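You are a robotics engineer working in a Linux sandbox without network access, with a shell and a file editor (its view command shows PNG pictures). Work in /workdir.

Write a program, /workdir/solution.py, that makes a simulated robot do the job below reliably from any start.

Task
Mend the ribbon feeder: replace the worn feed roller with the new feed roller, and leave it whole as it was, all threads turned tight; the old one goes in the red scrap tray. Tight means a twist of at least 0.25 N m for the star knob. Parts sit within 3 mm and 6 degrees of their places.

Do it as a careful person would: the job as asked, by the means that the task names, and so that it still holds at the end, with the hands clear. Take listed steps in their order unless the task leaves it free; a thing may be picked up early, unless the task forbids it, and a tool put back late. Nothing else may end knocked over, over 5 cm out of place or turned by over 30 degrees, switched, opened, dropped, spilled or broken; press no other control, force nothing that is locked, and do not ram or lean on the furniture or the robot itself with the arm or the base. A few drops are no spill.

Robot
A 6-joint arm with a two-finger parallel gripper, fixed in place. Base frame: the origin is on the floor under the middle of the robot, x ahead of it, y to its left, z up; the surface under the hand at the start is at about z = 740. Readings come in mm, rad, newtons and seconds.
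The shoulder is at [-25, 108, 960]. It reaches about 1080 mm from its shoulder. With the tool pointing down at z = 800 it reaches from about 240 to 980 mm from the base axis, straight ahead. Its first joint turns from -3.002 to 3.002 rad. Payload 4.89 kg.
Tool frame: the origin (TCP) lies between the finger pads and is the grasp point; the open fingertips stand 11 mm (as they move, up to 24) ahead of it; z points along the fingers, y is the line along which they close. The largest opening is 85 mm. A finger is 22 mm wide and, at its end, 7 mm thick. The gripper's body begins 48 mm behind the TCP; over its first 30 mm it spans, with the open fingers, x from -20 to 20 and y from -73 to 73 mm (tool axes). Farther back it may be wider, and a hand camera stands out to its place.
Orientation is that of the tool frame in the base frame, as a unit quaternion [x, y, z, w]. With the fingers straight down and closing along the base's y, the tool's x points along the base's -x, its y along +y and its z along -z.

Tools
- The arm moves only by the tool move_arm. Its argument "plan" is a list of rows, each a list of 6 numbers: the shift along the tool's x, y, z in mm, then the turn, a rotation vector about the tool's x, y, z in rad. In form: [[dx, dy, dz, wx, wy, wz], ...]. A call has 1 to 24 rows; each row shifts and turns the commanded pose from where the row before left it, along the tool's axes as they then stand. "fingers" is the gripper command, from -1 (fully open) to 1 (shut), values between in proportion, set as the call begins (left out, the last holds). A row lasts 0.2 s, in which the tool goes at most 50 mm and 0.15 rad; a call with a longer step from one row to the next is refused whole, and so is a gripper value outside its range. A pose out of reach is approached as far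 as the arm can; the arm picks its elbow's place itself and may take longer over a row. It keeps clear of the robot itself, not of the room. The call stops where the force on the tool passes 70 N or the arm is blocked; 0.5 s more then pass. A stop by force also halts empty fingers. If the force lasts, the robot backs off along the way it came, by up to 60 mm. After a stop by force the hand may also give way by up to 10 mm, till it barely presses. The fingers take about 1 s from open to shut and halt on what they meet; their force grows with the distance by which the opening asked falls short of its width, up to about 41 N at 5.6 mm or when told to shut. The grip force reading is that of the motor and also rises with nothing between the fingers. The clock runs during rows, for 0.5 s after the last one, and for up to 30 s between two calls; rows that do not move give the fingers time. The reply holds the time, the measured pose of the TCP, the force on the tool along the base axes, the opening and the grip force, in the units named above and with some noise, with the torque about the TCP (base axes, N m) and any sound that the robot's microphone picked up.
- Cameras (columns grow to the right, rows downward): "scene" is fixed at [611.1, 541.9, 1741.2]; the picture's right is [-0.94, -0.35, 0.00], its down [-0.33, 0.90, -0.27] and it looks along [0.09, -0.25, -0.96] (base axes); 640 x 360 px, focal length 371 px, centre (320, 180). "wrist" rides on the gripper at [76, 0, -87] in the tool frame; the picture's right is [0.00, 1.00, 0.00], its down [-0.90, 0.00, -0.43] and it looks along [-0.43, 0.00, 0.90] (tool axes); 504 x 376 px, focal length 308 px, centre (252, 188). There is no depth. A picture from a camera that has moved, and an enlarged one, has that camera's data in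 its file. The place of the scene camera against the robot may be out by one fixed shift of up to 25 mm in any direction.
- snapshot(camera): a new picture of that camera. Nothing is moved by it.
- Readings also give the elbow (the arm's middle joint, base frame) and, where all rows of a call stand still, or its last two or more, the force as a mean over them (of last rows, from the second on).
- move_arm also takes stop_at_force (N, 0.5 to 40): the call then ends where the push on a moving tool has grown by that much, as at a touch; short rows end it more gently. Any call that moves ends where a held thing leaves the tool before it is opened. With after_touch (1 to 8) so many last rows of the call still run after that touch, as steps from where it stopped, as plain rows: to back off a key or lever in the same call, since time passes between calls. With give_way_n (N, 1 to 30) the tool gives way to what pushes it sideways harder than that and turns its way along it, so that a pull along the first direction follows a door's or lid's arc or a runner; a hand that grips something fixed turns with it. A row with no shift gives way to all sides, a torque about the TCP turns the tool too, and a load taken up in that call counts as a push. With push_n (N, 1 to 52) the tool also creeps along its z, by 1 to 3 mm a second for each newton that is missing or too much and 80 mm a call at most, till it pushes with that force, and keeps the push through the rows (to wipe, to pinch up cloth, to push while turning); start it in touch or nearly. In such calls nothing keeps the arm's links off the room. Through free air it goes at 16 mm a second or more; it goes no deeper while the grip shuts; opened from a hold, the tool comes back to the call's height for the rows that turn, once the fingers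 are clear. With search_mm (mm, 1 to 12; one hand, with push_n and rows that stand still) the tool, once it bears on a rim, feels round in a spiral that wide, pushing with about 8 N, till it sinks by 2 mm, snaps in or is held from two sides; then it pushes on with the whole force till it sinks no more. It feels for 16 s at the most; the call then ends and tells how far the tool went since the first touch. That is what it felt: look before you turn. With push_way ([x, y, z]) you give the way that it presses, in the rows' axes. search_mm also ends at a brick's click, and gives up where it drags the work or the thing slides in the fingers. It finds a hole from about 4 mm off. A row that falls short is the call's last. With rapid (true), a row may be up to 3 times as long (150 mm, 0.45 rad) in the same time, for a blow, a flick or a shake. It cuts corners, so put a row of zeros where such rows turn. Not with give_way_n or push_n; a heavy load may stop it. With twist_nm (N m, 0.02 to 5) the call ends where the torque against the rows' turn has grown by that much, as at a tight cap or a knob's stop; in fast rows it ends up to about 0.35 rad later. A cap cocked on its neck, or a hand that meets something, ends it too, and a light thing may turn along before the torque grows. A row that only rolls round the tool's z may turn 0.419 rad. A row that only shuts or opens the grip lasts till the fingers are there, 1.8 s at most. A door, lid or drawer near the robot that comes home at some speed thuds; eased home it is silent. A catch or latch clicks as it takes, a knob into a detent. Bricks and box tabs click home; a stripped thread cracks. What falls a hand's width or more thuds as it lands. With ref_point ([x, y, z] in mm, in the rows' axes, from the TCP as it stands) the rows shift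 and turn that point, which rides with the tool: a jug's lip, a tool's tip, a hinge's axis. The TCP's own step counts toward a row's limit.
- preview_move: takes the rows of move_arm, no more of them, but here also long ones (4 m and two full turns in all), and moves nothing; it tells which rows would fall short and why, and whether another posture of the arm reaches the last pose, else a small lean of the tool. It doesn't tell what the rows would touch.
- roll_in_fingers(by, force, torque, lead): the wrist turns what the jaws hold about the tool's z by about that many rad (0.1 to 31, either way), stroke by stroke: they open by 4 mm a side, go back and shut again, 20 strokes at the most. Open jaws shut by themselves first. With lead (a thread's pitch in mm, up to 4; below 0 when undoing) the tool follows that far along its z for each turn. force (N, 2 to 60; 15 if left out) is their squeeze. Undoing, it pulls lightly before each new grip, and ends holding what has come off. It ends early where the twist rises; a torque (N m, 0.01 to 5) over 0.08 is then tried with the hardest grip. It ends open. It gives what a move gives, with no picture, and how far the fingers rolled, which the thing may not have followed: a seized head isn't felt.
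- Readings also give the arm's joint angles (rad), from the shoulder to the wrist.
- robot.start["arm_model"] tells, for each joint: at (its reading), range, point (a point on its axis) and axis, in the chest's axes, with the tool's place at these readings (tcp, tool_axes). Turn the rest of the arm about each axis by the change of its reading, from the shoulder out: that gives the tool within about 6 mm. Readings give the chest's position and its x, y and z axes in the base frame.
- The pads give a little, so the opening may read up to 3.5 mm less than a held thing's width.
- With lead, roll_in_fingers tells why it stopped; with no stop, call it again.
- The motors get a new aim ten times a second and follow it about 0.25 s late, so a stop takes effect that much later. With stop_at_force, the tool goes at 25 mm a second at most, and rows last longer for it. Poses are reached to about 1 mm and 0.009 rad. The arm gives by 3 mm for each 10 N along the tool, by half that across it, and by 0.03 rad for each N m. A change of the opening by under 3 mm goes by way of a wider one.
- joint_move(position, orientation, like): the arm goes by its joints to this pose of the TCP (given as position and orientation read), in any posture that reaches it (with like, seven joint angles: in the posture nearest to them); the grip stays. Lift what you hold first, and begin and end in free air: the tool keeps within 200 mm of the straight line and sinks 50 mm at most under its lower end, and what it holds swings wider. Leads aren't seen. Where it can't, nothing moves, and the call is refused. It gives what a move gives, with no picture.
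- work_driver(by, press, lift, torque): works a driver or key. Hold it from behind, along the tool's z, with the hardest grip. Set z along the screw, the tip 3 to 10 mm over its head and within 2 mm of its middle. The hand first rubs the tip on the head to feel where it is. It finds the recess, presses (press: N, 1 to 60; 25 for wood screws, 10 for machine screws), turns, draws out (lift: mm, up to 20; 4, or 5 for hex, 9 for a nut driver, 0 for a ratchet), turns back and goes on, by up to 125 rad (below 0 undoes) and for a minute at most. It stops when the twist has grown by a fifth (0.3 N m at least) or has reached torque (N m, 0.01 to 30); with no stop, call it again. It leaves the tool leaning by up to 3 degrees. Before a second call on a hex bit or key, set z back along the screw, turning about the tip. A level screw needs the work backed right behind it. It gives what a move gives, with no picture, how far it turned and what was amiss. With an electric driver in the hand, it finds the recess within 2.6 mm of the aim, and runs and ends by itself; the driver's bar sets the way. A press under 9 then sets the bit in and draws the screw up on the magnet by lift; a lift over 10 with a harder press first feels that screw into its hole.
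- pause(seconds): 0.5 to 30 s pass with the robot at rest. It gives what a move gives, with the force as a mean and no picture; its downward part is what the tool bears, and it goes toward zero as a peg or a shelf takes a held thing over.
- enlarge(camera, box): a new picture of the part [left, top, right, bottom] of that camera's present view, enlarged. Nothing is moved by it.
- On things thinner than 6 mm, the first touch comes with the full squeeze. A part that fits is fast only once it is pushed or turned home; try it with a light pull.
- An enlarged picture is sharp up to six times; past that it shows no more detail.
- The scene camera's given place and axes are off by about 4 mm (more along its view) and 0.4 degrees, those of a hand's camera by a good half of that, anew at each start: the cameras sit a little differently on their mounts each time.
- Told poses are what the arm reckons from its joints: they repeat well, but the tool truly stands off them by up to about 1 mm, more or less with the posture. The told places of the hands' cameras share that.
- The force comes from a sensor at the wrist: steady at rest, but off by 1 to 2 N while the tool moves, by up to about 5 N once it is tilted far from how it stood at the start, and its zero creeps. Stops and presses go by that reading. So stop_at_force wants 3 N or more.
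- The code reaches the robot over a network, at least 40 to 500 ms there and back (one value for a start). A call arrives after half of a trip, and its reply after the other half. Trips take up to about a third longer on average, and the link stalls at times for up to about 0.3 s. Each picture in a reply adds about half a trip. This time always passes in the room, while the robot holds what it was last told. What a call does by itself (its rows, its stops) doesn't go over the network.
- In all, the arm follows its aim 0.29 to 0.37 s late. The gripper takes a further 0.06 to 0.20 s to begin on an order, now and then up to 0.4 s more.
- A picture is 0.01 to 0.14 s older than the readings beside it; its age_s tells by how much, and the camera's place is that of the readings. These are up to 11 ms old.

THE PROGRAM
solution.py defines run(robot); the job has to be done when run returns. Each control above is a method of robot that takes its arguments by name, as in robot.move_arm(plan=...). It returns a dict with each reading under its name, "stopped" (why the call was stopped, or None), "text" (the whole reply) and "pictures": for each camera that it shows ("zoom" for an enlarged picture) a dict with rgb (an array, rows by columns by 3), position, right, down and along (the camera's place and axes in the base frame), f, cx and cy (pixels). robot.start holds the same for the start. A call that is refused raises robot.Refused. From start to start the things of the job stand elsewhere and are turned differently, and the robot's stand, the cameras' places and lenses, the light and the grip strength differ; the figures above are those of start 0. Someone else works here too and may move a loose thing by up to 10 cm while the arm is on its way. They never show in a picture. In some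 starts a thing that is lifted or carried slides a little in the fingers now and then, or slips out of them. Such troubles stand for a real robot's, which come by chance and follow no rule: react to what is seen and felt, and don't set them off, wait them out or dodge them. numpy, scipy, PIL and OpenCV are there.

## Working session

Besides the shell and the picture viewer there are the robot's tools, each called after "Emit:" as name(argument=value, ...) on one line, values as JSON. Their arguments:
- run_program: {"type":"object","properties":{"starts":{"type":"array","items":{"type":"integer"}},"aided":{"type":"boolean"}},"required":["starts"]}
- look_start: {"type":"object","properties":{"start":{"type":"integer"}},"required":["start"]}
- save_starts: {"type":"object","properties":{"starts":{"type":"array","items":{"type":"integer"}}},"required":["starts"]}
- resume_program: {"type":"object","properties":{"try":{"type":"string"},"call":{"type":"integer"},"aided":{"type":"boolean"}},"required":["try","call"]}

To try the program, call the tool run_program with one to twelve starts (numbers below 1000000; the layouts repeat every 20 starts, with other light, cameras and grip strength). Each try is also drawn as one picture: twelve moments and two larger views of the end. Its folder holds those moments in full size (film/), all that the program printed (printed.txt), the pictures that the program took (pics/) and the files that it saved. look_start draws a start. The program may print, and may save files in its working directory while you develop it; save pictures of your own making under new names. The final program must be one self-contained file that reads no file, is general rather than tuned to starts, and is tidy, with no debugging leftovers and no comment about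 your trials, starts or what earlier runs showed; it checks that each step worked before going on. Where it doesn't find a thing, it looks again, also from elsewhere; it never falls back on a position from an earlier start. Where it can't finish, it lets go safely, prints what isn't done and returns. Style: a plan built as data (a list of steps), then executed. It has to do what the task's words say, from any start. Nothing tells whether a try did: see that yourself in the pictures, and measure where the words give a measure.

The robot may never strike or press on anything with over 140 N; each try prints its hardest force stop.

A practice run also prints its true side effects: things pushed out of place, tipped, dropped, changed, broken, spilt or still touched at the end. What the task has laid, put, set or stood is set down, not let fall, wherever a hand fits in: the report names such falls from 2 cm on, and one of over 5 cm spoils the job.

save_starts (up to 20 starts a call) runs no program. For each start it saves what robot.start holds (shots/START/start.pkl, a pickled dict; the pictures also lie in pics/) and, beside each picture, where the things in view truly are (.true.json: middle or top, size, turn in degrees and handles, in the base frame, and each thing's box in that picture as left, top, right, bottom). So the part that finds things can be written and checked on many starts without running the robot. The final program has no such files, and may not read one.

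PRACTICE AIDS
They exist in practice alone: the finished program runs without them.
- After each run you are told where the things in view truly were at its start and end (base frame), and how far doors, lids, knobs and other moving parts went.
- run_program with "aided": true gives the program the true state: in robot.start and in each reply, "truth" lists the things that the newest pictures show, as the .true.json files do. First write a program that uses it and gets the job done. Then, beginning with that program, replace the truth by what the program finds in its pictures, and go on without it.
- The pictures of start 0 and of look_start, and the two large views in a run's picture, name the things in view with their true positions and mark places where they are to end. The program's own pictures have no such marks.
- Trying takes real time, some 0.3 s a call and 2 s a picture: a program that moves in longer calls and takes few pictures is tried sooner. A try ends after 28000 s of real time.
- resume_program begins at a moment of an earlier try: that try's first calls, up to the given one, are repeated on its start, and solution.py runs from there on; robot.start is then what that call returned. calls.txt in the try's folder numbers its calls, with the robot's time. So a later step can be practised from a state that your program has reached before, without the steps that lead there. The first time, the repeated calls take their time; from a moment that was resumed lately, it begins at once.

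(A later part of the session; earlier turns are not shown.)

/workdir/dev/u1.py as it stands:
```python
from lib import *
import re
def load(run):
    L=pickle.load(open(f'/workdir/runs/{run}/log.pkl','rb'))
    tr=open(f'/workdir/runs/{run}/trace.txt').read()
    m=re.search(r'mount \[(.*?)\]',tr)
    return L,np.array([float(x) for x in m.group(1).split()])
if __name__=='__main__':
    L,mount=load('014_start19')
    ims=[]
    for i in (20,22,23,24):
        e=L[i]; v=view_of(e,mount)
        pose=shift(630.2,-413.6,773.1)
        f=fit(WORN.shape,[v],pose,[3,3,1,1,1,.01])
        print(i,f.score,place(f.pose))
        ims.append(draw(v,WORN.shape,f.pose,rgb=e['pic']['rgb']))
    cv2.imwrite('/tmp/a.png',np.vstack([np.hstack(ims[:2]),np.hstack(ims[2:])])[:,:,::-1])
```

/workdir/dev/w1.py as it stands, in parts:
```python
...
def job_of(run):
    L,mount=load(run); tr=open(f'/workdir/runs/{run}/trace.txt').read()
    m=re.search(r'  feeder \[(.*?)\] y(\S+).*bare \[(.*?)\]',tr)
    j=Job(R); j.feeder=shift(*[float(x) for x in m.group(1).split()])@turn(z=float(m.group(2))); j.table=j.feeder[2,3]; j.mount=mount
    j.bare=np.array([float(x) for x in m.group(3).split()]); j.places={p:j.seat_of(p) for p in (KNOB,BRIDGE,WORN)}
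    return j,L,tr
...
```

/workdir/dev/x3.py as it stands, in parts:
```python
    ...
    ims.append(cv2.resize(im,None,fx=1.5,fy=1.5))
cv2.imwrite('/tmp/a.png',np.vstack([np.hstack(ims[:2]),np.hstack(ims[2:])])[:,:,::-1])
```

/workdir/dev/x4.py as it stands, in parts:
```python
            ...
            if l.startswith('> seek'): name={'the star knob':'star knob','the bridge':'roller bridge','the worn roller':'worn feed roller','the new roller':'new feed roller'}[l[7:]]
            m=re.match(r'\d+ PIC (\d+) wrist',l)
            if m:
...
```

Emit:
run_program(starts=[7,9,11,14,17,19], aided=true)

```text
start 7: the program ran to its end; ended at 674 s after 257 calls; force stops 0; side effects: none; picture: runs/023_start7/film.png
truly, at the start (base frame, mm): new feed roller middle [587.0, 29.0, 757.0], turned 20.0 degrees; roller bridge middle [630.0, 270.0, 800.0], turned -90.0 degrees; star knob middle [630.0, 210.0, 819.0], turned -90.0 degrees; worn feed roller middle [630.0, 287.0, 773.0], turned -90.0 degrees; red scrap tray top [600.0, 555.0, 744.0], turned -90.0 degrees
truly, at the end (base frame, mm): new feed roller middle [587.0, 29.0, 757.0], turned 20.0 degrees; roller bridge middle [577.0, 290.0, 758.0], turned -85.0 degrees; star knob middle [421.0, 278.0, 757.0], turned 19.0 degrees; worn feed roller middle [630.0, 287.0, 773.0], turned -88.0 degrees; red scrap tray top [600.0, 555.0, 744.0], turned -90.0 degrees; scrap tray middle [600.0, 555.0, 755.0], turned -90.0 degrees; leaflet middle [938.0, 279.0, 873.0], turned -88.0 degrees
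DROP the star knob at [590. 187. 858.] [([421.0, 278.0, 757.0], 90)]
unscrew the star knob and set it aside: staged drop
DROP the bridge at [585. 283. 858.] [([577.0, 290.0, 758.0], 0)]
lift off the bridge and set it aside: staged drop
lift off the bridge and set it aside: the hand met something on its way to the bridge
lift off the bridge and set it aside: the hand met something on its way to the bridge
lift off the bridge and set it aside: the hand met something on its way to the bridge
lift off the bridge and set it aside: the hand met something on its way to the bridge
lift off the bridge and set it aside: the hand met something on its way to the bridge
lift off the bridge and set it aside: the hand met something on its way to the bridge
lift off the bridge and set it aside: the hand met something on its way to the bridge
lift off the bridge and set it aside: the hand met something on its way to the bridge
lift off the bridge and set it aside: the hand met something on its way to the bridge
lift off the bridge and set it aside: the hand met something on its way to the bridge
lift off the bridge and set it aside: the hand met something on its way to the bridge
NOT DONE: lift off the bridge and set it aside
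NOT DONE: put the worn roller in the scrap tray
NOT DONE: put the new roller on the shaft
NOT DONE: put the bridge back on its pins
NOT DONE: screw the star knob back on
NOT DONE: tighten the star knob

start 9: the program ran to its end; ended at 640 s after 320 calls; force stops 0; side effects: none; picture: runs/023_start9/film.png
truly, at the start (base frame, mm): new feed roller middle [821.0, 440.0, 757.0], turned 21.0 degrees; roller bridge middle [680.0, 370.0, 800.0], turned -90.0 degrees; star knob middle [680.0, 310.0, 819.0], turned -90.0 degrees; worn feed roller middle [680.0, 387.0, 773.0], turned -90.0 degrees; red scrap tray top [650.0, 655.0, 744.0], turned -90.0 degrees
truly, at the end (base frame, mm): new feed roller middle [876.0, 310.0, 764.0], turned 13.0 degrees; roller bridge middle [552.0, 394.0, 746.0], turned -94.0 degrees; star knob middle [487.0, 249.0, 753.0], turned 76.0 degrees; worn feed roller middle [651.0, 655.0, 761.0], turned -38.0 degrees; red scrap tray top [650.0, 655.0, 744.0], turned -90.0 degrees; leaflet middle [989.0, 369.0, 873.0], turned -83.0 degrees
DROP the star knob at [572. 275. 857.] [([487.0, 249.0, 753.0], 180)]
unscrew the star knob and set it aside: staged drop
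DROP the bridge at [677. 384. 857.] [([647.0, 359.0, 767.0], 90)]
lift off the bridge and set it aside: staged drop
DROP the worn roller at [674. 435. 861.] [([581.0, 468.0, 766.0], 154)]
put the worn roller in the scrap tray: staged drop
DROP the new roller at [720. 403. 861.] [([846.0, 321.0, 765.0], 90)]
put the new roller on the shaft: staged drop
put the new roller on the shaft: the arm does not get where it is sent
put the new roller on the shaft: the arm does not get where it is sent
put the new roller on the shaft: the arm does not get where it is sent
put the new roller on the shaft: the arm does not get where it is sent
put the new roller on the shaft: the arm does not get where it is sent
put the new roller on the shaft: the arm does not get where it is sent
put the new roller on the shaft: the arm was stopped in row 13: the arm was blocked (forearm on something outside); the commanded pose is now the measured one
put the new roller on the shaft: the arm was stopped in row 13: the arm was blocked; the commanded pose is now the measured one
put the new roller on the shaft: the arm does not get where it is sent
put the new roller on the shaft: the arm does not get where it is sent
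put the new roller on the shaft: the arm does not get where it is sent
put the new roller on the shaft: the arm does not get where it is sent
NOT DONE: put the new roller on the shaft
NOT DONE: put the bridge back on its pins
NOT DONE: screw the star knob back on
NOT DONE: tighten the star knob

start 11: the program ran to its end; ended at 1249 s after 580 calls; force stops 0; side effects: none; picture: runs/023_start11/film.png
truly, at the start (base frame, mm): new feed roller middle [709.0, -41.0, 757.0], turned -153.0 degrees; roller bridge middle [780.0, 270.0, 800.0], turned -90.0 degrees; star knob middle [780.0, 210.0, 819.0], turned -90.0 degrees; worn feed roller middle [780.0, 287.0, 773.0], turned -90.0 degrees; red scrap tray top [750.0, 555.0, 744.0], turned -90.0 degrees
truly, at the end (base frame, mm): new feed roller middle [779.0, 287.0, 773.0], turned 36.0 degrees; roller bridge middle [781.0, 271.0, 800.0], turned -90.0 degrees; star knob middle [780.0, 210.0, 819.0], turned 96.0 degrees; worn feed roller middle [751.0, 556.0, 761.0], turned -134.0 degrees; red scrap tray top [750.0, 555.0, 744.0], turned -90.0 degrees; leaflet middle [1116.0, 272.0, 873.0], turned -72.0 degrees
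DROP the star knob at [788. 215. 858.] [([831.0, 52.0, 756.0], 64)]
unscrew the star knob and set it aside: staged drop
DROP the bridge at [784. 266. 857.] [([831.0, 250.0, 767.0], 90)]
lift off the bridge and set it aside: staged drop
DROP the worn roller at [765. 337. 862.] [([733.0, 416.0, 777.0], 90)]
put the worn roller in the scrap tray: staged drop
put the worn roller in the scrap tray: the arm was stopped in row 8: the arm was blocked (forearm on something outside); the commanded pose is now the measured one
put the worn roller in the scrap tray: the arm does not get where it is sent
put the worn roller in the scrap tray: the arm was stopped in row 8: the arm was blocked (forearm on something outside); the commanded pose is now the measured one
put the worn roller in the scrap tray: the arm does not get where it is sent
put the worn roller in the scrap tray: the worn roller sits askew in the fingers
DROP the new roller at [777. 278. 862.] [([696.0, 239.0, 764.0], 162)]
put the new roller on the shaft: staged drop
DROP the bridge at [768. 278. 856.] [([612.0, 270.0, 746.0], 180)]
put the bridge back on its pins: staged drop
screw the star knob back on: the star knob sits askew in the fingers
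DROP the star knob at [728. 191. 858.] [([678.0, 155.0, 753.0], 180)]
screw the star knob back on: staged drop
screw the star knob back on: the star knob sits askew in the fingers
screw the star knob back on: the star knob sits askew in the fingers
done: tighten the star knob

start 14: the program ran to its end; ended at 1335 s after 640 calls; force stops 4, the hardest at 82 N; side effects: rf scrap was pushed out of place; picture: runs/023_start14/film.png
truly, at the start (base frame, mm): new feed roller middle [585.0, 34.0, 757.0], turned -28.0 degrees; roller bridge middle [730.0, 220.0, 800.0], turned -90.0 degrees; star knob middle [730.0, 160.0, 819.0], turned -90.0 degrees; worn feed roller middle [730.0, 237.0, 773.0], turned -90.0 degrees; red scrap tray top [700.0, 505.0, 744.0], turned -90.0 degrees; scrap tray middle [700.0, 505.0, 755.0], turned -90.0 degrees
truly, at the end (base frame, mm): new feed roller middle [730.0, 237.0, 773.0], turned 99.0 degrees; roller bridge middle [730.0, 220.0, 800.0], turned -90.0 degrees; star knob middle [730.0, 160.0, 819.0], turned 30.0 degrees; worn feed roller middle [589.0, 487.0, 761.0], turned 173.0 degrees; red scrap tray top [588.0, 488.0, 744.0], turned -38.0 degrees; leaflet middle [984.0, 185.0, 873.0], turned -70.0 degrees
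DROP the star knob at [668. 146. 858.] [([635.0, 283.0, 756.0], 64)]
unscrew the star knob and set it aside: staged drop
DROP the bridge at [582. 241. 857.] [([580.0, 209.0, 746.0], 0)]
lift off the bridge and set it aside: staged drop
put the worn roller in the scrap tray: the part slipped out of the fingers
put the worn roller in the scrap tray: the arm was stopped in row 23: the force on the tool passed its limit at 82 N (the readings are from after the stop); the commanded pose is now the measured one
put the worn roller in the scrap tray: the worn roller is no longer where it was
put the worn roller in the scrap tray: the arm does not get where it is sent
put the worn roller in the scrap tray: the worn roller is no longer where it was
put the worn roller in the scrap tray: the worn roller sits askew in the fingers
DROP the new roller at [573.  28. 862.] [([565.0, -10.0, 765.0], 90)]
put the new roller on the shaft: staged drop
put the new roller on the shaft: the arm was stopped in row 19: the arm was blocked (hand on something outside); the commanded pose is now the measured one
put the new roller on the shaft: the arm was stopped in row 18: the force on the tool passed its limit at 70 N (the readings are from after the stop); the commanded pose is now the measured one
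put the new roller on the shaft: the arm was stopped in row 20: the force on the tool passed its limit at 78 N (the readings are from after the stop); the commanded pose is now the measured one
put the new roller on the shaft: the arm does not get where it is sent
put the new roller on the shaft: the arm was stopped in row 3: the force on the tool passed its limit at 70 N (the readings are from after the stop); the commanded pose is now the measured one
put the new roller on the shaft: the new roller sits askew in the fingers
put the bridge back on its pins: the part slipped out of the fingers
screw the star knob back on: the star knob sits askew in the fingers
DROP the star knob at [640. 133. 857.] [([551.0, 91.0, 753.0], 180)]
screw the star knob back on: staged drop
screw the star knob back on: the star knob sits askew in the fingers
screw the star knob back on: the star knob sits askew in the fingers
screw the star knob back on: the part slipped out of the fingers
done: tighten the star knob

start 17: the program ran to its end; ended at 566 s after 283 calls; force stops 3, the hardest at 90 N; side effects: none; picture: runs/023_start17/film.png
truly, at the start (base frame, mm): new feed roller middle [721.0, 70.0, 757.0], turned -21.0 degrees; roller bridge middle [780.0, 320.0, 800.0], turned -90.0 degrees; star knob middle [780.0, 260.0, 819.0], turned -90.0 degrees; worn feed roller middle [780.0, 337.0, 773.0], turned -90.0 degrees; red scrap tray top [750.0, 605.0, 744.0], turned -90.0 degrees
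truly, at the end (base frame, mm): new feed roller middle [721.0, 70.0, 757.0], turned -21.0 degrees; roller bridge middle [652.0, 346.0, 746.0], turned -78.0 degrees; star knob middle [636.0, 224.0, 753.0], turned 117.0 degrees; worn feed roller middle [688.0, 500.0, 764.0], turned -147.0 degrees; red scrap tray top [750.0, 619.0, 744.0], turned -90.0 degrees; scrap tray middle [750.0, 619.0, 755.0], turned -90.0 degrees
DROP the star knob at [655. 229. 857.] [([636.0, 224.0, 753.0], 0)]
unscrew the star knob and set it aside: staged drop
DROP the bridge at [660. 342. 857.] [([649.0, 351.0, 746.0], 0)]
lift off the bridge and set it aside: staged drop
DROP the worn roller at [754. 508. 861.] [([759.0, 529.0, 765.0], 90)]
put the worn roller in the scrap tray: staged drop
put the worn roller in the scrap tray: the arm does not get where it is sent
put the worn roller in the scrap tray: the arm was stopped in row 11: the force on the tool passed its limit at 90 N (the readings are from after the stop); the commanded pose is now the measured one
put the worn roller in the scrap tray: the arm does not get where it is sent
put the worn roller in the scrap tray: the arm does not get where it is sent
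put the worn roller in the scrap tray: the arm does not get where it is sent
put the worn roller in the scrap tray: the arm does not get where it is sent
put the worn roller in the scrap tray: the arm does not get where it is sent
put the worn roller in the scrap tray: the arm was stopped in row 11: the force on the tool passed its limit at 78 N (the readings are from after the stop); the commanded pose is now the measured one
put the worn roller in the scrap tray: the worn roller sits askew in the fingers
put the worn roller in the scrap tray: the arm was stopped in row 15: the arm was blocked (forearm on something outside); the commanded pose is now the measured one
put the worn roller in the scrap tray: the arm was stopped in row 20: the force on the tool passed its limit at 74 N (the readings are from after the stop); the commanded pose is now the measured one
NOT DONE: put the worn roller in the scrap tray
NOT DONE: put the new roller on the shaft
NOT DONE: put the bridge back on its pins
NOT DONE: screw the star knob back on
NOT DONE: tighten the star knob

start 19: the program ran to its end; ended at 1003 s after 419 calls; force stops 0; side effects: rf worn was dropped, not set down; picture: runs/023_start19/film.png
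truly, at the start (base frame, mm): new feed roller middle [533.0, -465.0, 757.0], turned -153.0 degrees; roller bridge middle [630.0, -430.0, 800.0], turned -90.0 degrees; star knob middle [630.0, -490.0, 819.0], turned -90.0 degrees; worn feed roller middle [630.0, -413.0, 773.0], turned -90.0 degrees; red scrap tray top [600.0, -145.0, 744.0], turned -90.0 degrees
truly, at the end (base frame, mm): new feed roller middle [630.0, -414.0, 773.0], turned -152.0 degrees; roller bridge middle [630.0, -429.0, 800.0], turned -90.0 degrees; star knob middle [630.0, -490.0, 819.0], turned 43.0 degrees; worn feed roller middle [615.0, -145.0, 761.0], turned -82.0 degrees; red scrap tray top [598.0, -147.0, 744.0], turned -91.0 degrees; leaflet middle [907.0, -477.0, 873.0], turned -92.0 degrees
DROP the star knob at [ 618. -504.  857.] [([599.0, -587.0, 756.0], 64)]
unscrew the star knob and set it aside: staged drop
DROP the bridge at [ 489. -431.  856.] [([483.0, -437.0, 746.0], 0)]
lift off the bridge and set it aside: staged drop
DROP the worn roller at [ 610. -133.  861.] [([615.0, -145.0, 761.0], 0)]
put the worn roller in the scrap tray: staged drop
DROP the new roller at [ 593. -432.  861.] [([594.0, -431.0, 769.0], 0)]
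put the new roller on the shaft: staged drop
put the bridge back on its pins: the bridge is no longer where it was
DROP the bridge at [ 445. -352.  857.] [([439.0, -332.0, 746.0], 180)]
put the bridge back on its pins: staged drop
screw the star knob back on: the star knob sits askew in the fingers
DROP the star knob at [ 495. -524.  857.] [([514.0, -562.0, 757.0], 90)]
screw the star knob back on: staged drop
screw the star knob back on: the star knob sits askew in the fingers
done: tighten the star knob
```

```bash
cd /workdir; n=$(grep -n "DROP the new" runs/023_start9/trace.txt | cut -d: -f1); sed -n "$n,+62p" runs/023_start9/trace.txt | grep -v "^  fit" | cut -c1-220
```

```text
## DROP the new roller at [720. 403. 861.] [([846.0, 321.0, 765.0], 90)]
## put the new roller on the shaft: staged drop
> let_go
206 t 437.8 1 {'fingers': 0.58} [720.3, 403.5, 861.6] y24.1 t1.6 j-2 F [0.04, 0.43, -0.91] T 0.0 w 17.9  
207 t 438.9 2  [720.9, 404.2, 875.2] y24.1 t1.6 j-2 F [-0.6, 0.3, -0.9] T -0.02 w 17.9  
> locate the new roller
208 t 440.8 6  [719.6, 402.9, 921.9] y23.7 t0.1 j-2 F [-0.3, 0.5, -0.9] T -0.01 w 17.9  
209 PIC 55 wrist
> seek the new roller
210 t 443.2 8  [719.2, 403.3, 1059.9] y21.3 t0.1 j0 F [-0.2, 0.2, -0.4] T -0.01 w 17.9  
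211 t 445.1 1 {'fingers': -1.0} [719.2, 403.3, 1059.8] y21.3 t0.1 j0 F [-0.11, 0.15, -0.53] T -0.01 w 85.0  
212 PIC 56 wrist
  search 9.5s | 1.00 [849.7 319.6 757.6] y-5.8 t88.9 | 0.61 [680.7 572.3 812.8] y-177.2 t63.6 | 0.57 [616.5 572.4 811.6] y-177.9 t62.7
213 t 456.2 8  [865.9, 228.4, 1059.9] y13.0 t0.3 j-6 F [-0.08, -0.03, -0.37] T 0.0 w 85.0  
214 PIC 57 wrist
215 t 459.7 12  [845.5, 321.0, 875.2] y13.0 t0.2 j0 F [0.06, 0.43, -1.16] T -0.01 w 85.0  
216 PIC 58 wrist
  located [845.8 321.4 765. ] y174.9 t89.2
> free_spots the new roller
217 t 463.9 17  [554.4, 432.7, 1059.3] y29.5 t0.3 j-0 F [-0.42, 0.35, -0.93] T -0.02 w 85.0  
218 PIC 59 wrist
> best_grip the new roller
  grip spin 78 skew 60 d 14.0 w 49.8 strain 2.0 tooltilt 31
> straddle the new roller
219 t 465.8 1 {'fingers': -0.64} [554.5, 432.6, 1059.4] y29.5 t0.3 j-0 F [0.12, 0.1, -1.11] T -0.02 w 70.6  
220 t 471.3 24  [812.1, 340.0, 1022.6] y-101.7 t31.3 j123 F [1.9, -0.2, -0.7] T -0.15 w 70.6  
221 t 473.2 6  [837.8, 351.0, 875.0] y-101.7 t31.2 j123 F [2.29, -0.06, -1.11] T -0.17 w 70.6  
222 t 476.2 3 {'stop_at_force': 6} [837.6, 350.7, 816.6] y-101.6 t31.2 j123 F [1.9, -0.3, -0.7] T -0.15 w 70.6  
223 PIC 60 wrist
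224 t 477.5 2  [837.2, 351.6, 815.9] y-102.2 t31.9 j124 F [2.1, -0.5, -0.4] T -0.17 w 70.6  
225 t 480.0 3 {'stop_at_force': 6} [843.8, 328.1, 776.8] y-102.4 t32.3 j122 F [2.0, -0.3, -0.2] T -0.17 w 70.6  
226 PIC 61 wrist
227 t 483.3 24  [842.3, 324.1, 774.3] y-37.8 t33.2 j68 F [3.4, 1.2, 4.3] T -0.13 w 71.0  
228 t 484.2 24  [841.1, 323.9, 774.6] y-36.7 t34.5 j68 F [4.4, 1.8, 5.7] T -0.16 w 71.0  
229 t 485.1 3  [841.2, 323.9, 774.5] y-36.7 t34.5 j68 F [4.3, 1.5, 5.7] T -0.17 w 71.0  
230 t 486.0 24  [840.0, 322.7, 774.8] y-34.4 t35.4 j66 F [6.1, 1.8, 6.8] T -0.21 w 71.4  
231 t 486.9 15  [838.7, 322.5, 774.4] y-34.0 t36.2 j67 F [5.7, 2.2, 6.6] T -0.2 w 71.4  
232 t 488.3 24  [834.8, 319.2, 772.1] y-25.6 t40.0 j61 F [3.5, 0.5, 2.8] T -0.2 w 71.4  
233 t 489.2 15  [833.4, 318.6, 771.8] y-25.3 t40.7 j61 F [3.5, 0.9, 3.5] T -0.19 w 71.8  
## put the new roller on the shaft: the arm does not get where it is sent
> let_go
234 t 490.1 7  [831.7, 323.3, 777.7] y-25.2 t40.7 j61 F [1.3, -0.5, 1.4] T -0.2 w 70.6  
235 t 491.0 5  [830.5, 325.4, 798.6] y-25.1 t40.6 j61 F [2.0, -0.7, 0.0] T -0.22 w 70.6  
236 t 491.9 4  [829.7, 326.3, 809.2] y-25.0 t40.6 j61 F [1.9, -0.5, -0.1] T -0.2 w 70.6  
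## put the new roller on the shaft: the arm does not get where it is sent
> let_go
237 t 492.7 6  [828.9, 328.9, 812.7] y-25.0 t40.5 j61 F [1.8, -0.4, -0.3] T -0.2 w 70.6  
238 t 493.6 4  [828.1, 331.2, 823.4] y-24.9 t40.3 j61 F [1.7, -0.5, -0.2] T -0.18 w 70.6  
239 t 494.5 4  [826.7, 332.6, 831.1] y-24.9 t40.3 j61 F [1.8, -0.8, -0.1] T -0.2 w 70.6  
## put the new roller on the shaft: the arm does not get where it is sent
> let_go
```

```bash
cd /workdir; n=$(grep -n "DROP the worn" runs/023_start17/trace.txt | cut -d: -f1); sed -n "$n,+75p" runs/023_start17/trace.txt | grep -v "^  fit" | cut -c1-220
```

```text
## DROP the worn roller at [754. 508. 861.] [([759.0, 529.0, 765.0], 90)]
## put the worn roller in the scrap tray: staged drop
> let_go
123 t 268.9 1 {'fingers': 0.58} [753.6, 507.9, 864.2] y71.6 t7.0 j-43 F [0.04, 0.52, 0.26] T -0.02 w 17.8  
124 t 270.0 2  [753.7, 508.7, 874.5] y71.6 t7.0 j-43 F [0.2, 0.5, 0.3] T -0.06 w 17.8  
> locate the worn roller
125 t 272.3 8  [754.6, 506.6, 925.1] y69.9 t0.2 j-43 F [-0.09, 0.4, 0.51] T 0.0 w 17.8  
126 PIC 30 wrist
> seek the worn roller
127 t 275.9 14  [738.5, 494.2, 1059.6] y27.1 t0.0 j-0 F [-0.05, 0.18, 0.8] T -0.01 w 17.8  
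128 t 277.6 1 {'fingers': -1.0} [738.5, 494.3, 1059.7] y27.2 t0.0 j-0 F [-0.15, 0.3, 0.78] T 0.0 w 85.0  
129 PIC 31 wrist
  search 3.9s | 0.94 [759.7 529.3 760.9] y91.4 t89.6
130 t 283.2 6  [620.5, 556.3, 1060.0] y28.2 t0.2 j7 F [0.19, 0.14, 0.73] T 0.0 w 85.0  
131 PIC 32 wrist
132 t 286.5 12  [758.7, 528.8, 875.2] y28.2 t0.2 j0 F [0.25, 0.25, 0.77] T -0.02 w 85.0  
133 PIC 33 wrist
  located [759.2 527.6 764.9] y-89.5 t89.7
134 t 289.8 11  [692.8, 553.1, 1059.8] y32.8 t0.0 j-1 F [-0.1, 0.15, 1.2] T -0.02 w 85.0  
135 PIC 34 wrist
> tray_in
< tray_in True
> free_spots the worn roller
136 t 292.1 7  [654.7, 382.8, 1059.9] y22.0 t0.2 j-0 F [0.02, -0.24, 0.73] T -0.02 w 85.0  
137 PIC 35 wrist
> best_grip the worn roller
  grip spin -102 skew 90 d 22.0 w 49.8 strain 44.0 tooltilt 12
> straddle the worn roller
138 t 293.9 1 {'fingers': -0.64} [654.7, 382.8, 1060.0] y22.0 t0.2 j-0 F [0.1, 0.21, 0.93] T -0.01 w 70.3  
139 t 299.4 24  [695.3, 490.0, 1059.6] y-179.4 t11.9 j-149 F [-0.13, 0.44, 0.82] T -0.01 w 70.3  
140 t 301.8 8  [757.2, 538.1, 874.0] y-179.4 t11.8 j-148 F [-0.11, 0.62, 1.13] T -0.01 w 70.3  
141 t 302.7 2  [757.2, 538.2, 874.1] y-179.4 t11.8 j-148 F [-0.1, 1.0, 1.3] T -0.01 w 70.3  
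142 t 303.9 2  [758.0, 537.3, 875.2] y-179.4 t11.8 j-148 F [-0.2, 0.9, 0.7] T -0.01 w 70.3  
## put the worn roller in the scrap tray: the arm does not get where it is sent
> let_go
> locate the worn roller
143 t 306.2 8  [760.8, 528.9, 874.9] y177.0 t0.3 j-149 F [-0.2, -0.1, 1.7] T -0.02 w 70.3  
144 t 307.3 2  [759.2, 527.4, 874.9] y177.0 t0.3 j-149 F [-0.2, 0.1, 0.8] T -0.01 w 70.3  
145 PIC 36 wrist
  located [760.1 528.7 764.9] y-88.9 t89.7
146 t 313.1 24  [696.2, 548.0, 1059.6] y48.2 t0.2 j-17 F [0.5, -0.2, 1.4] T -0.02 w 70.3  
147 t 314.6 4  [691.9, 552.2, 1060.2] y33.0 t0.2 j-1 F [0.29, -0.24, 1.09] T -0.03 w 70.3  
148 t 315.9 1 {'fingers': -1.0} [691.9, 552.2, 1060.2] y33.0 t0.2 j-1 F [0.35, -0.3, 1.11] T -0.02 w 85.0  
149 PIC 37 wrist
> tray_in
< tray_in True
> free_spots the worn roller
150 t 318.2 7  [654.4, 382.2, 1059.4] y22.1 t0.1 j-0 F [0.02, -0.31, 0.75] T -0.03 w 85.0  
151 PIC 38 wrist
> best_grip the worn roller
  grip spin 78 skew 60 d 26.0 w 49.8 strain 56.9 tooltilt 32
> straddle the worn roller
152 t 320.1 1 {'fingers': -0.64} [654.4, 382.3, 1059.4] y22.1 t0.1 j-0 F [0.19, 0.09, 1.28] T -0.02 w 70.3  
153 t 323.9 16  [730.7, 517.1, 874.9] y-6.0 t31.9 j31 F [0.99, 0.77, 0.44] T -0.14 w 70.3  
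154 t 327.0 3 {'stop_at_force': 6} [731.0, 517.1, 816.0] y-6.0 t31.9 j31 F [1.3, 0.2, 0.6] T -0.09 w 70.3  
155 PIC 39 wrist
156 t 329.8 24  [749.0, 522.0, 797.4] y-2.9 t33.5 j23 F [2.5, -1.5, -0.1] T -0.04 w 70.3 stopped in row 11: the force on the tool passed its limit at 90 N (the readings are from a 
## put the worn roller in the scrap tray: the arm was stopped in row 11: the force on the tool passed its limit at 90 N (the readings are from after the stop); the commanded pose is now the measured one
> let_go
157 t 332.2 6  [759.8, 509.3, 871.8] y-0.9 t34.0 j20 F [-1.01, -2.62, 1.11] T -0.18 w 72.1  
158 t 333.5 2  [759.9, 510.3, 874.6] y-3.1 t33.5 j23 F [-0.8, -2.5, 1.1] T -0.19 w 72.1  
159 t 334.4 2  [759.9, 510.3, 874.7] y-2.9 t33.5 j23 F [-0.8, -2.5, 1.1] T -0.18 w 72.1  
## put the worn roller in the scrap tray: the arm does not get where it is sent
> let_go
> locate the worn roller
```

```bash
cd /workdir; n=$(grep -n "DROP the bridge" runs/023_start7/trace.txt | cut -d: -f1); sed -n "$n,+44p" runs/023_start7/trace.txt | cut -c1-200; grep "grip spin\|stopped in row" runs/023_start7/trace.txt | cut -c1-150; python3 - <<'EOF'
import sys; sys.path.insert(0,'dev')
from w1 import *
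j,L,tr=job_of('023_start7')
k=[int(x) for x in re.findall(r'PIC (\d+) wrist',tr[tr.index('DROP the bridge'):])][:7]
ims=[L[i]['pic']['rgb'] for i in k[1:7]]
cv2.imwrite('/tmp/a.png',np.vstack([np.hstack(ims[:3]),np.hstack(ims[3:])])[:,:,::-1])
EOF
```

```text
## DROP the bridge at [585. 283. 858.] [([577.0, 290.0, 758.0], 0)]
## lift off the bridge and set it aside: staged drop
> let_go
126 t 374.5 1 {'fingers': 0.58} [584.0, 282.7, 867.3] y90.4 t16.0 j-75 F [-0.3, -0.25, -0.16] T 0.01 w 18.0  
127 t 376.2 4  [582.0, 281.8, 875.7] y90.4 t16.0 j-75 F [-0.5, 0.1, -0.6] T -0.01 w 18.0  
> locate the bridge
128 t 379.0 9  [589.8, 284.5, 922.5] y90.2 t0.2 j-75 F [-0.28, 0.12, -0.33] T 0.0 w 18.0  
129 PIC 36 wrist
  fit bridge_edges 0.44 [586.7 287.8 846.4] y94.1 t16.1 moved [-2.9  3.2 -0.7]
> seek the bridge
130 t 384.0 18  [590.2, 284.8, 1060.6] y15.4 t0.2 j0 F [-0.16, 0.33, -0.48] T 0.0 w 18.0  
131 t 386.1 1 {'fingers': -1.0} [590.2, 284.8, 1060.6] y15.4 t0.2 j-0 F [-0.11, 0.25, -0.27] T 0.02 w 85.2  
132 PIC 37 wrist
  search 6.2s | 1.00 [578.1 288.3 759.6] y95.2 t1.4
133 t 394.3 6  [447.7, 344.2, 1061.0] y15.9 t0.2 j11 F [-0.28, 0.35, -0.86] T 0.0 w 85.2  
134 PIC 38 wrist
  fit bridge_edges 0.96 [578.2 288.6 759.1] y95.1 t2.3 moved [ 0.6  0.5 -3.5]
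  fit bridge_edges 0.86 [578.2 288.6 759.1] y-84.9 t2.4 moved [ 0.6  0.5 -3.4]
  fit bridge_edges 0.95 [578.3 288.6 759. ] y95.2 t2.9 moved [-1.4  0.5 -0.2]
  fit bridge_edges 0.86 [578.3 288.6 759. ] y-84.9 t3.1 moved [-1.9  0.3  2.8]
  fit bridge_edges 0.96 [578.2 288.6 759.1] y95.1 t2.2 moved [ 0.7  0.3 -4.1]
  fit bridge_edges 0.86 [578.2 288.6 759.1] y-84.9 t2.4 moved [ 0.7  0.3 -4. ]
  fit bridge_edges 0.96 [578.2 288.6 759.1] y95.1 t2.3 moved [ 0.9  1.  -6.1]
  fit bridge_edges 0.86 [578.2 288.6 759.1] y-84.8 t2.4 moved [ 0.9  1.  -6. ]
  fit bridge_edges 0.95 [578.3 288.6 759. ] y95.1 t2.9 moved [-1.8  0.   2.5]
  fit bridge_edges 0.86 [578.3 288.6 759. ] y-84.9 t3.1 moved [-1.8  0.   2.6]
  fit bridge_edges 0.95 [578.3 288.6 759. ] y95.1 t3.0 moved [-1.8 -0.2  1.9]
  fit bridge_edges 0.86 [578.3 288.6 759. ] y-84.9 t3.1 moved [-1.8 -0.1  2. ]
  fit bridge_edges 0.95 [578.3 288.6 759. ] y95.1 t2.2 moved [ 0.4 -0.7 -0.3]
  fit bridge_edges 0.86 [578.2 288.6 759.1] y-84.9 t2.3 moved [ 0.4 -0.7 -0.2]
  fit bridge_edges 0.86 [578.2 288.6 759.1] y-84.9 t2.4 moved [ 0.6  0.3 -3.8]
  fit bridge_edges 0.96 [578.2 288.6 759.1] y95.1 t2.3 moved [ 0.6  0.3 -3.8]
  fit bridge_edges 0.86 [578.3 288.6 759. ] y-84.9 t3.1 moved [-1.7 -0.2  2.1]
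  fit bridge_edges 0.95 [578.3 288.6 759. ] y95.1 t2.9 moved [-1.7 -0.2  2. ]
  fit bridge_edges 0.95 [578.4 288.6 759. ] y95.1 t3.2 moved [-1.9 -1.1  0.1]
  fit bridge_edges 0.86 [578.4 288.6 759.1] y-84.9 t3.3 moved [-1.9 -1.   0.2]
135 t 398.8 13  [578.4, 288.2, 875.7] y15.9 t0.1 j0 F [0.44, 0.32, -0.86] T 0.0 w 85.2  
136 PIC 39 wrist
  fit bridge_edges 1.00 [577.8 288.3 759.1] y95.3 t0.6 moved [-0.4 -0.3  0. ]
  located [577.8 288.3 759.1] y95.3 t0.0
> free_spots the bridge
137 t 402.4 11  [506.1, 298.9, 1060.7] y19.2 t0.3 j0 F [-0.4, 0.07, -0.83] T 0.01 w 85.2  
138 PIC 40 wrist
> best_grip the bridge
  grip spin -0 skew 0 d 36.3 w 30.0 strain 390.6 tooltilt 0
  grip spin -0 skew 0 d 20.5 w 30.0 strain 1.2 tooltilt 0
  grip spin -0 skew 0 d 36.3 w 30.0 strain 390.6 tooltilt 0
143 t 415.9 1 {'stop_at_force': 6} [574.9, 318.4, 783.1] y95.2 t0.4 j-76 F [-1.1, 0.2, 0.5] T -0.01 w 50.4 stopped in row 1: the force on the tool cha
  grip spin -0 skew 30 d 23.5 w 30.0 strain 354.9 tooltilt 30
154 t 439.9 3 {'stop_at_force': 6} [575.8, 312.4, 798.3] y95.4 t29.9 j-63 F [-0.2, 2.0, -3.0] T -0.07 w 49.9 stopped in row 3: the force on the tool c
  grip spin -0 skew 30 d 23.5 w 30.0 strain 362.3 tooltilt 30
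165 t 464.7 3 {'stop_at_force': 6} [576.7, 313.5, 802.5] y95.5 t29.9 j-63 F [-0.6, 1.8, -1.3] T -0.09 w 50.4 stopped in row 3: the force on the tool c
  grip spin 180 skew 0 d 36.3 w 30.0 strain 415.6 tooltilt 0
176 t 490.3 1 {'stop_at_force': 6} [575.1, 318.3, 783.1] y-84.6 t0.4 j103 F [-0.8, -0.4, 0.5] T -0.02 w 50.4 stopped in row 1: the force on the tool c
  grip spin 180 skew 10 d 41.2 w 30.0 strain 364.3 tooltilt 10
188 t 517.2 2 {'stop_at_force': 6} [580.7, 253.6, 787.2] y-84.7 t10.2 j93 F [-1.2, -0.7, 0.0] T -0.04 w 50.4 stopped in row 2: the force on the tool c
  grip spin -0 skew 0 d 36.3 w 30.0 strain 401.2 tooltilt 0
199 t 541.9 1 {'stop_at_force': 6} [574.9, 318.5, 782.8] y95.3 t0.4 j-76 F [-0.8, -0.1, 1.0] T -0.04 w 50.4 stopped in row 1: the force on the tool ch
  grip spin 180 skew 30 d 23.5 w 30.0 strain 368.3 tooltilt 30
211 t 567.9 3 {'stop_at_force': 6} [575.7, 312.3, 797.1] y-84.8 t30.0 j117 F [-0.9, 2.5, -2.3] T -0.05 w 49.9 stopped in row 3: the force on the tool 
  grip spin -0 skew 10 d 41.2 w 30.0 strain 347.0 tooltilt 10
222 t 594.1 2 {'stop_at_force': 6} [580.4, 253.9, 787.7] y95.0 t10.1 j-87 F [-0.3, -0.3, 0.6] T -0.01 w 50.4 stopped in row 2: the force on the tool c
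  grip spin 180 skew 0 d 36.3 w 30.0 strain 413.2 tooltilt 0
233 t 619.2 1 {'stop_at_force': 6} [574.6, 318.7, 782.8] y-84.8 t0.2 j104 F [-0.8, 0.3, 0.2] T 0.02 w 49.9 stopped in row 1: the force on the tool cha
  grip spin -0 skew 0 d 36.3 w 30.0 strain 409.4 tooltilt 0
242 t 642.0 5 {'stop_at_force': 6} [575.2, 319.0, 798.4] y95.3 t0.3 j-76 F [-0.7, 0.2, -0.1] T 0.01 w 49.9 stopped in row 5: the force on the tool cha
  grip spin -0 skew 30 d 23.5 w 30.0 strain 362.2 tooltilt 30
253 t 665.9 3 {'stop_at_force': 6} [575.9, 313.1, 802.0] y95.5 t29.9 j-63 F [0.4, 1.1, -2.3] T -0.1 w 49.9 stopped in row 2: the force on the tool cha
```

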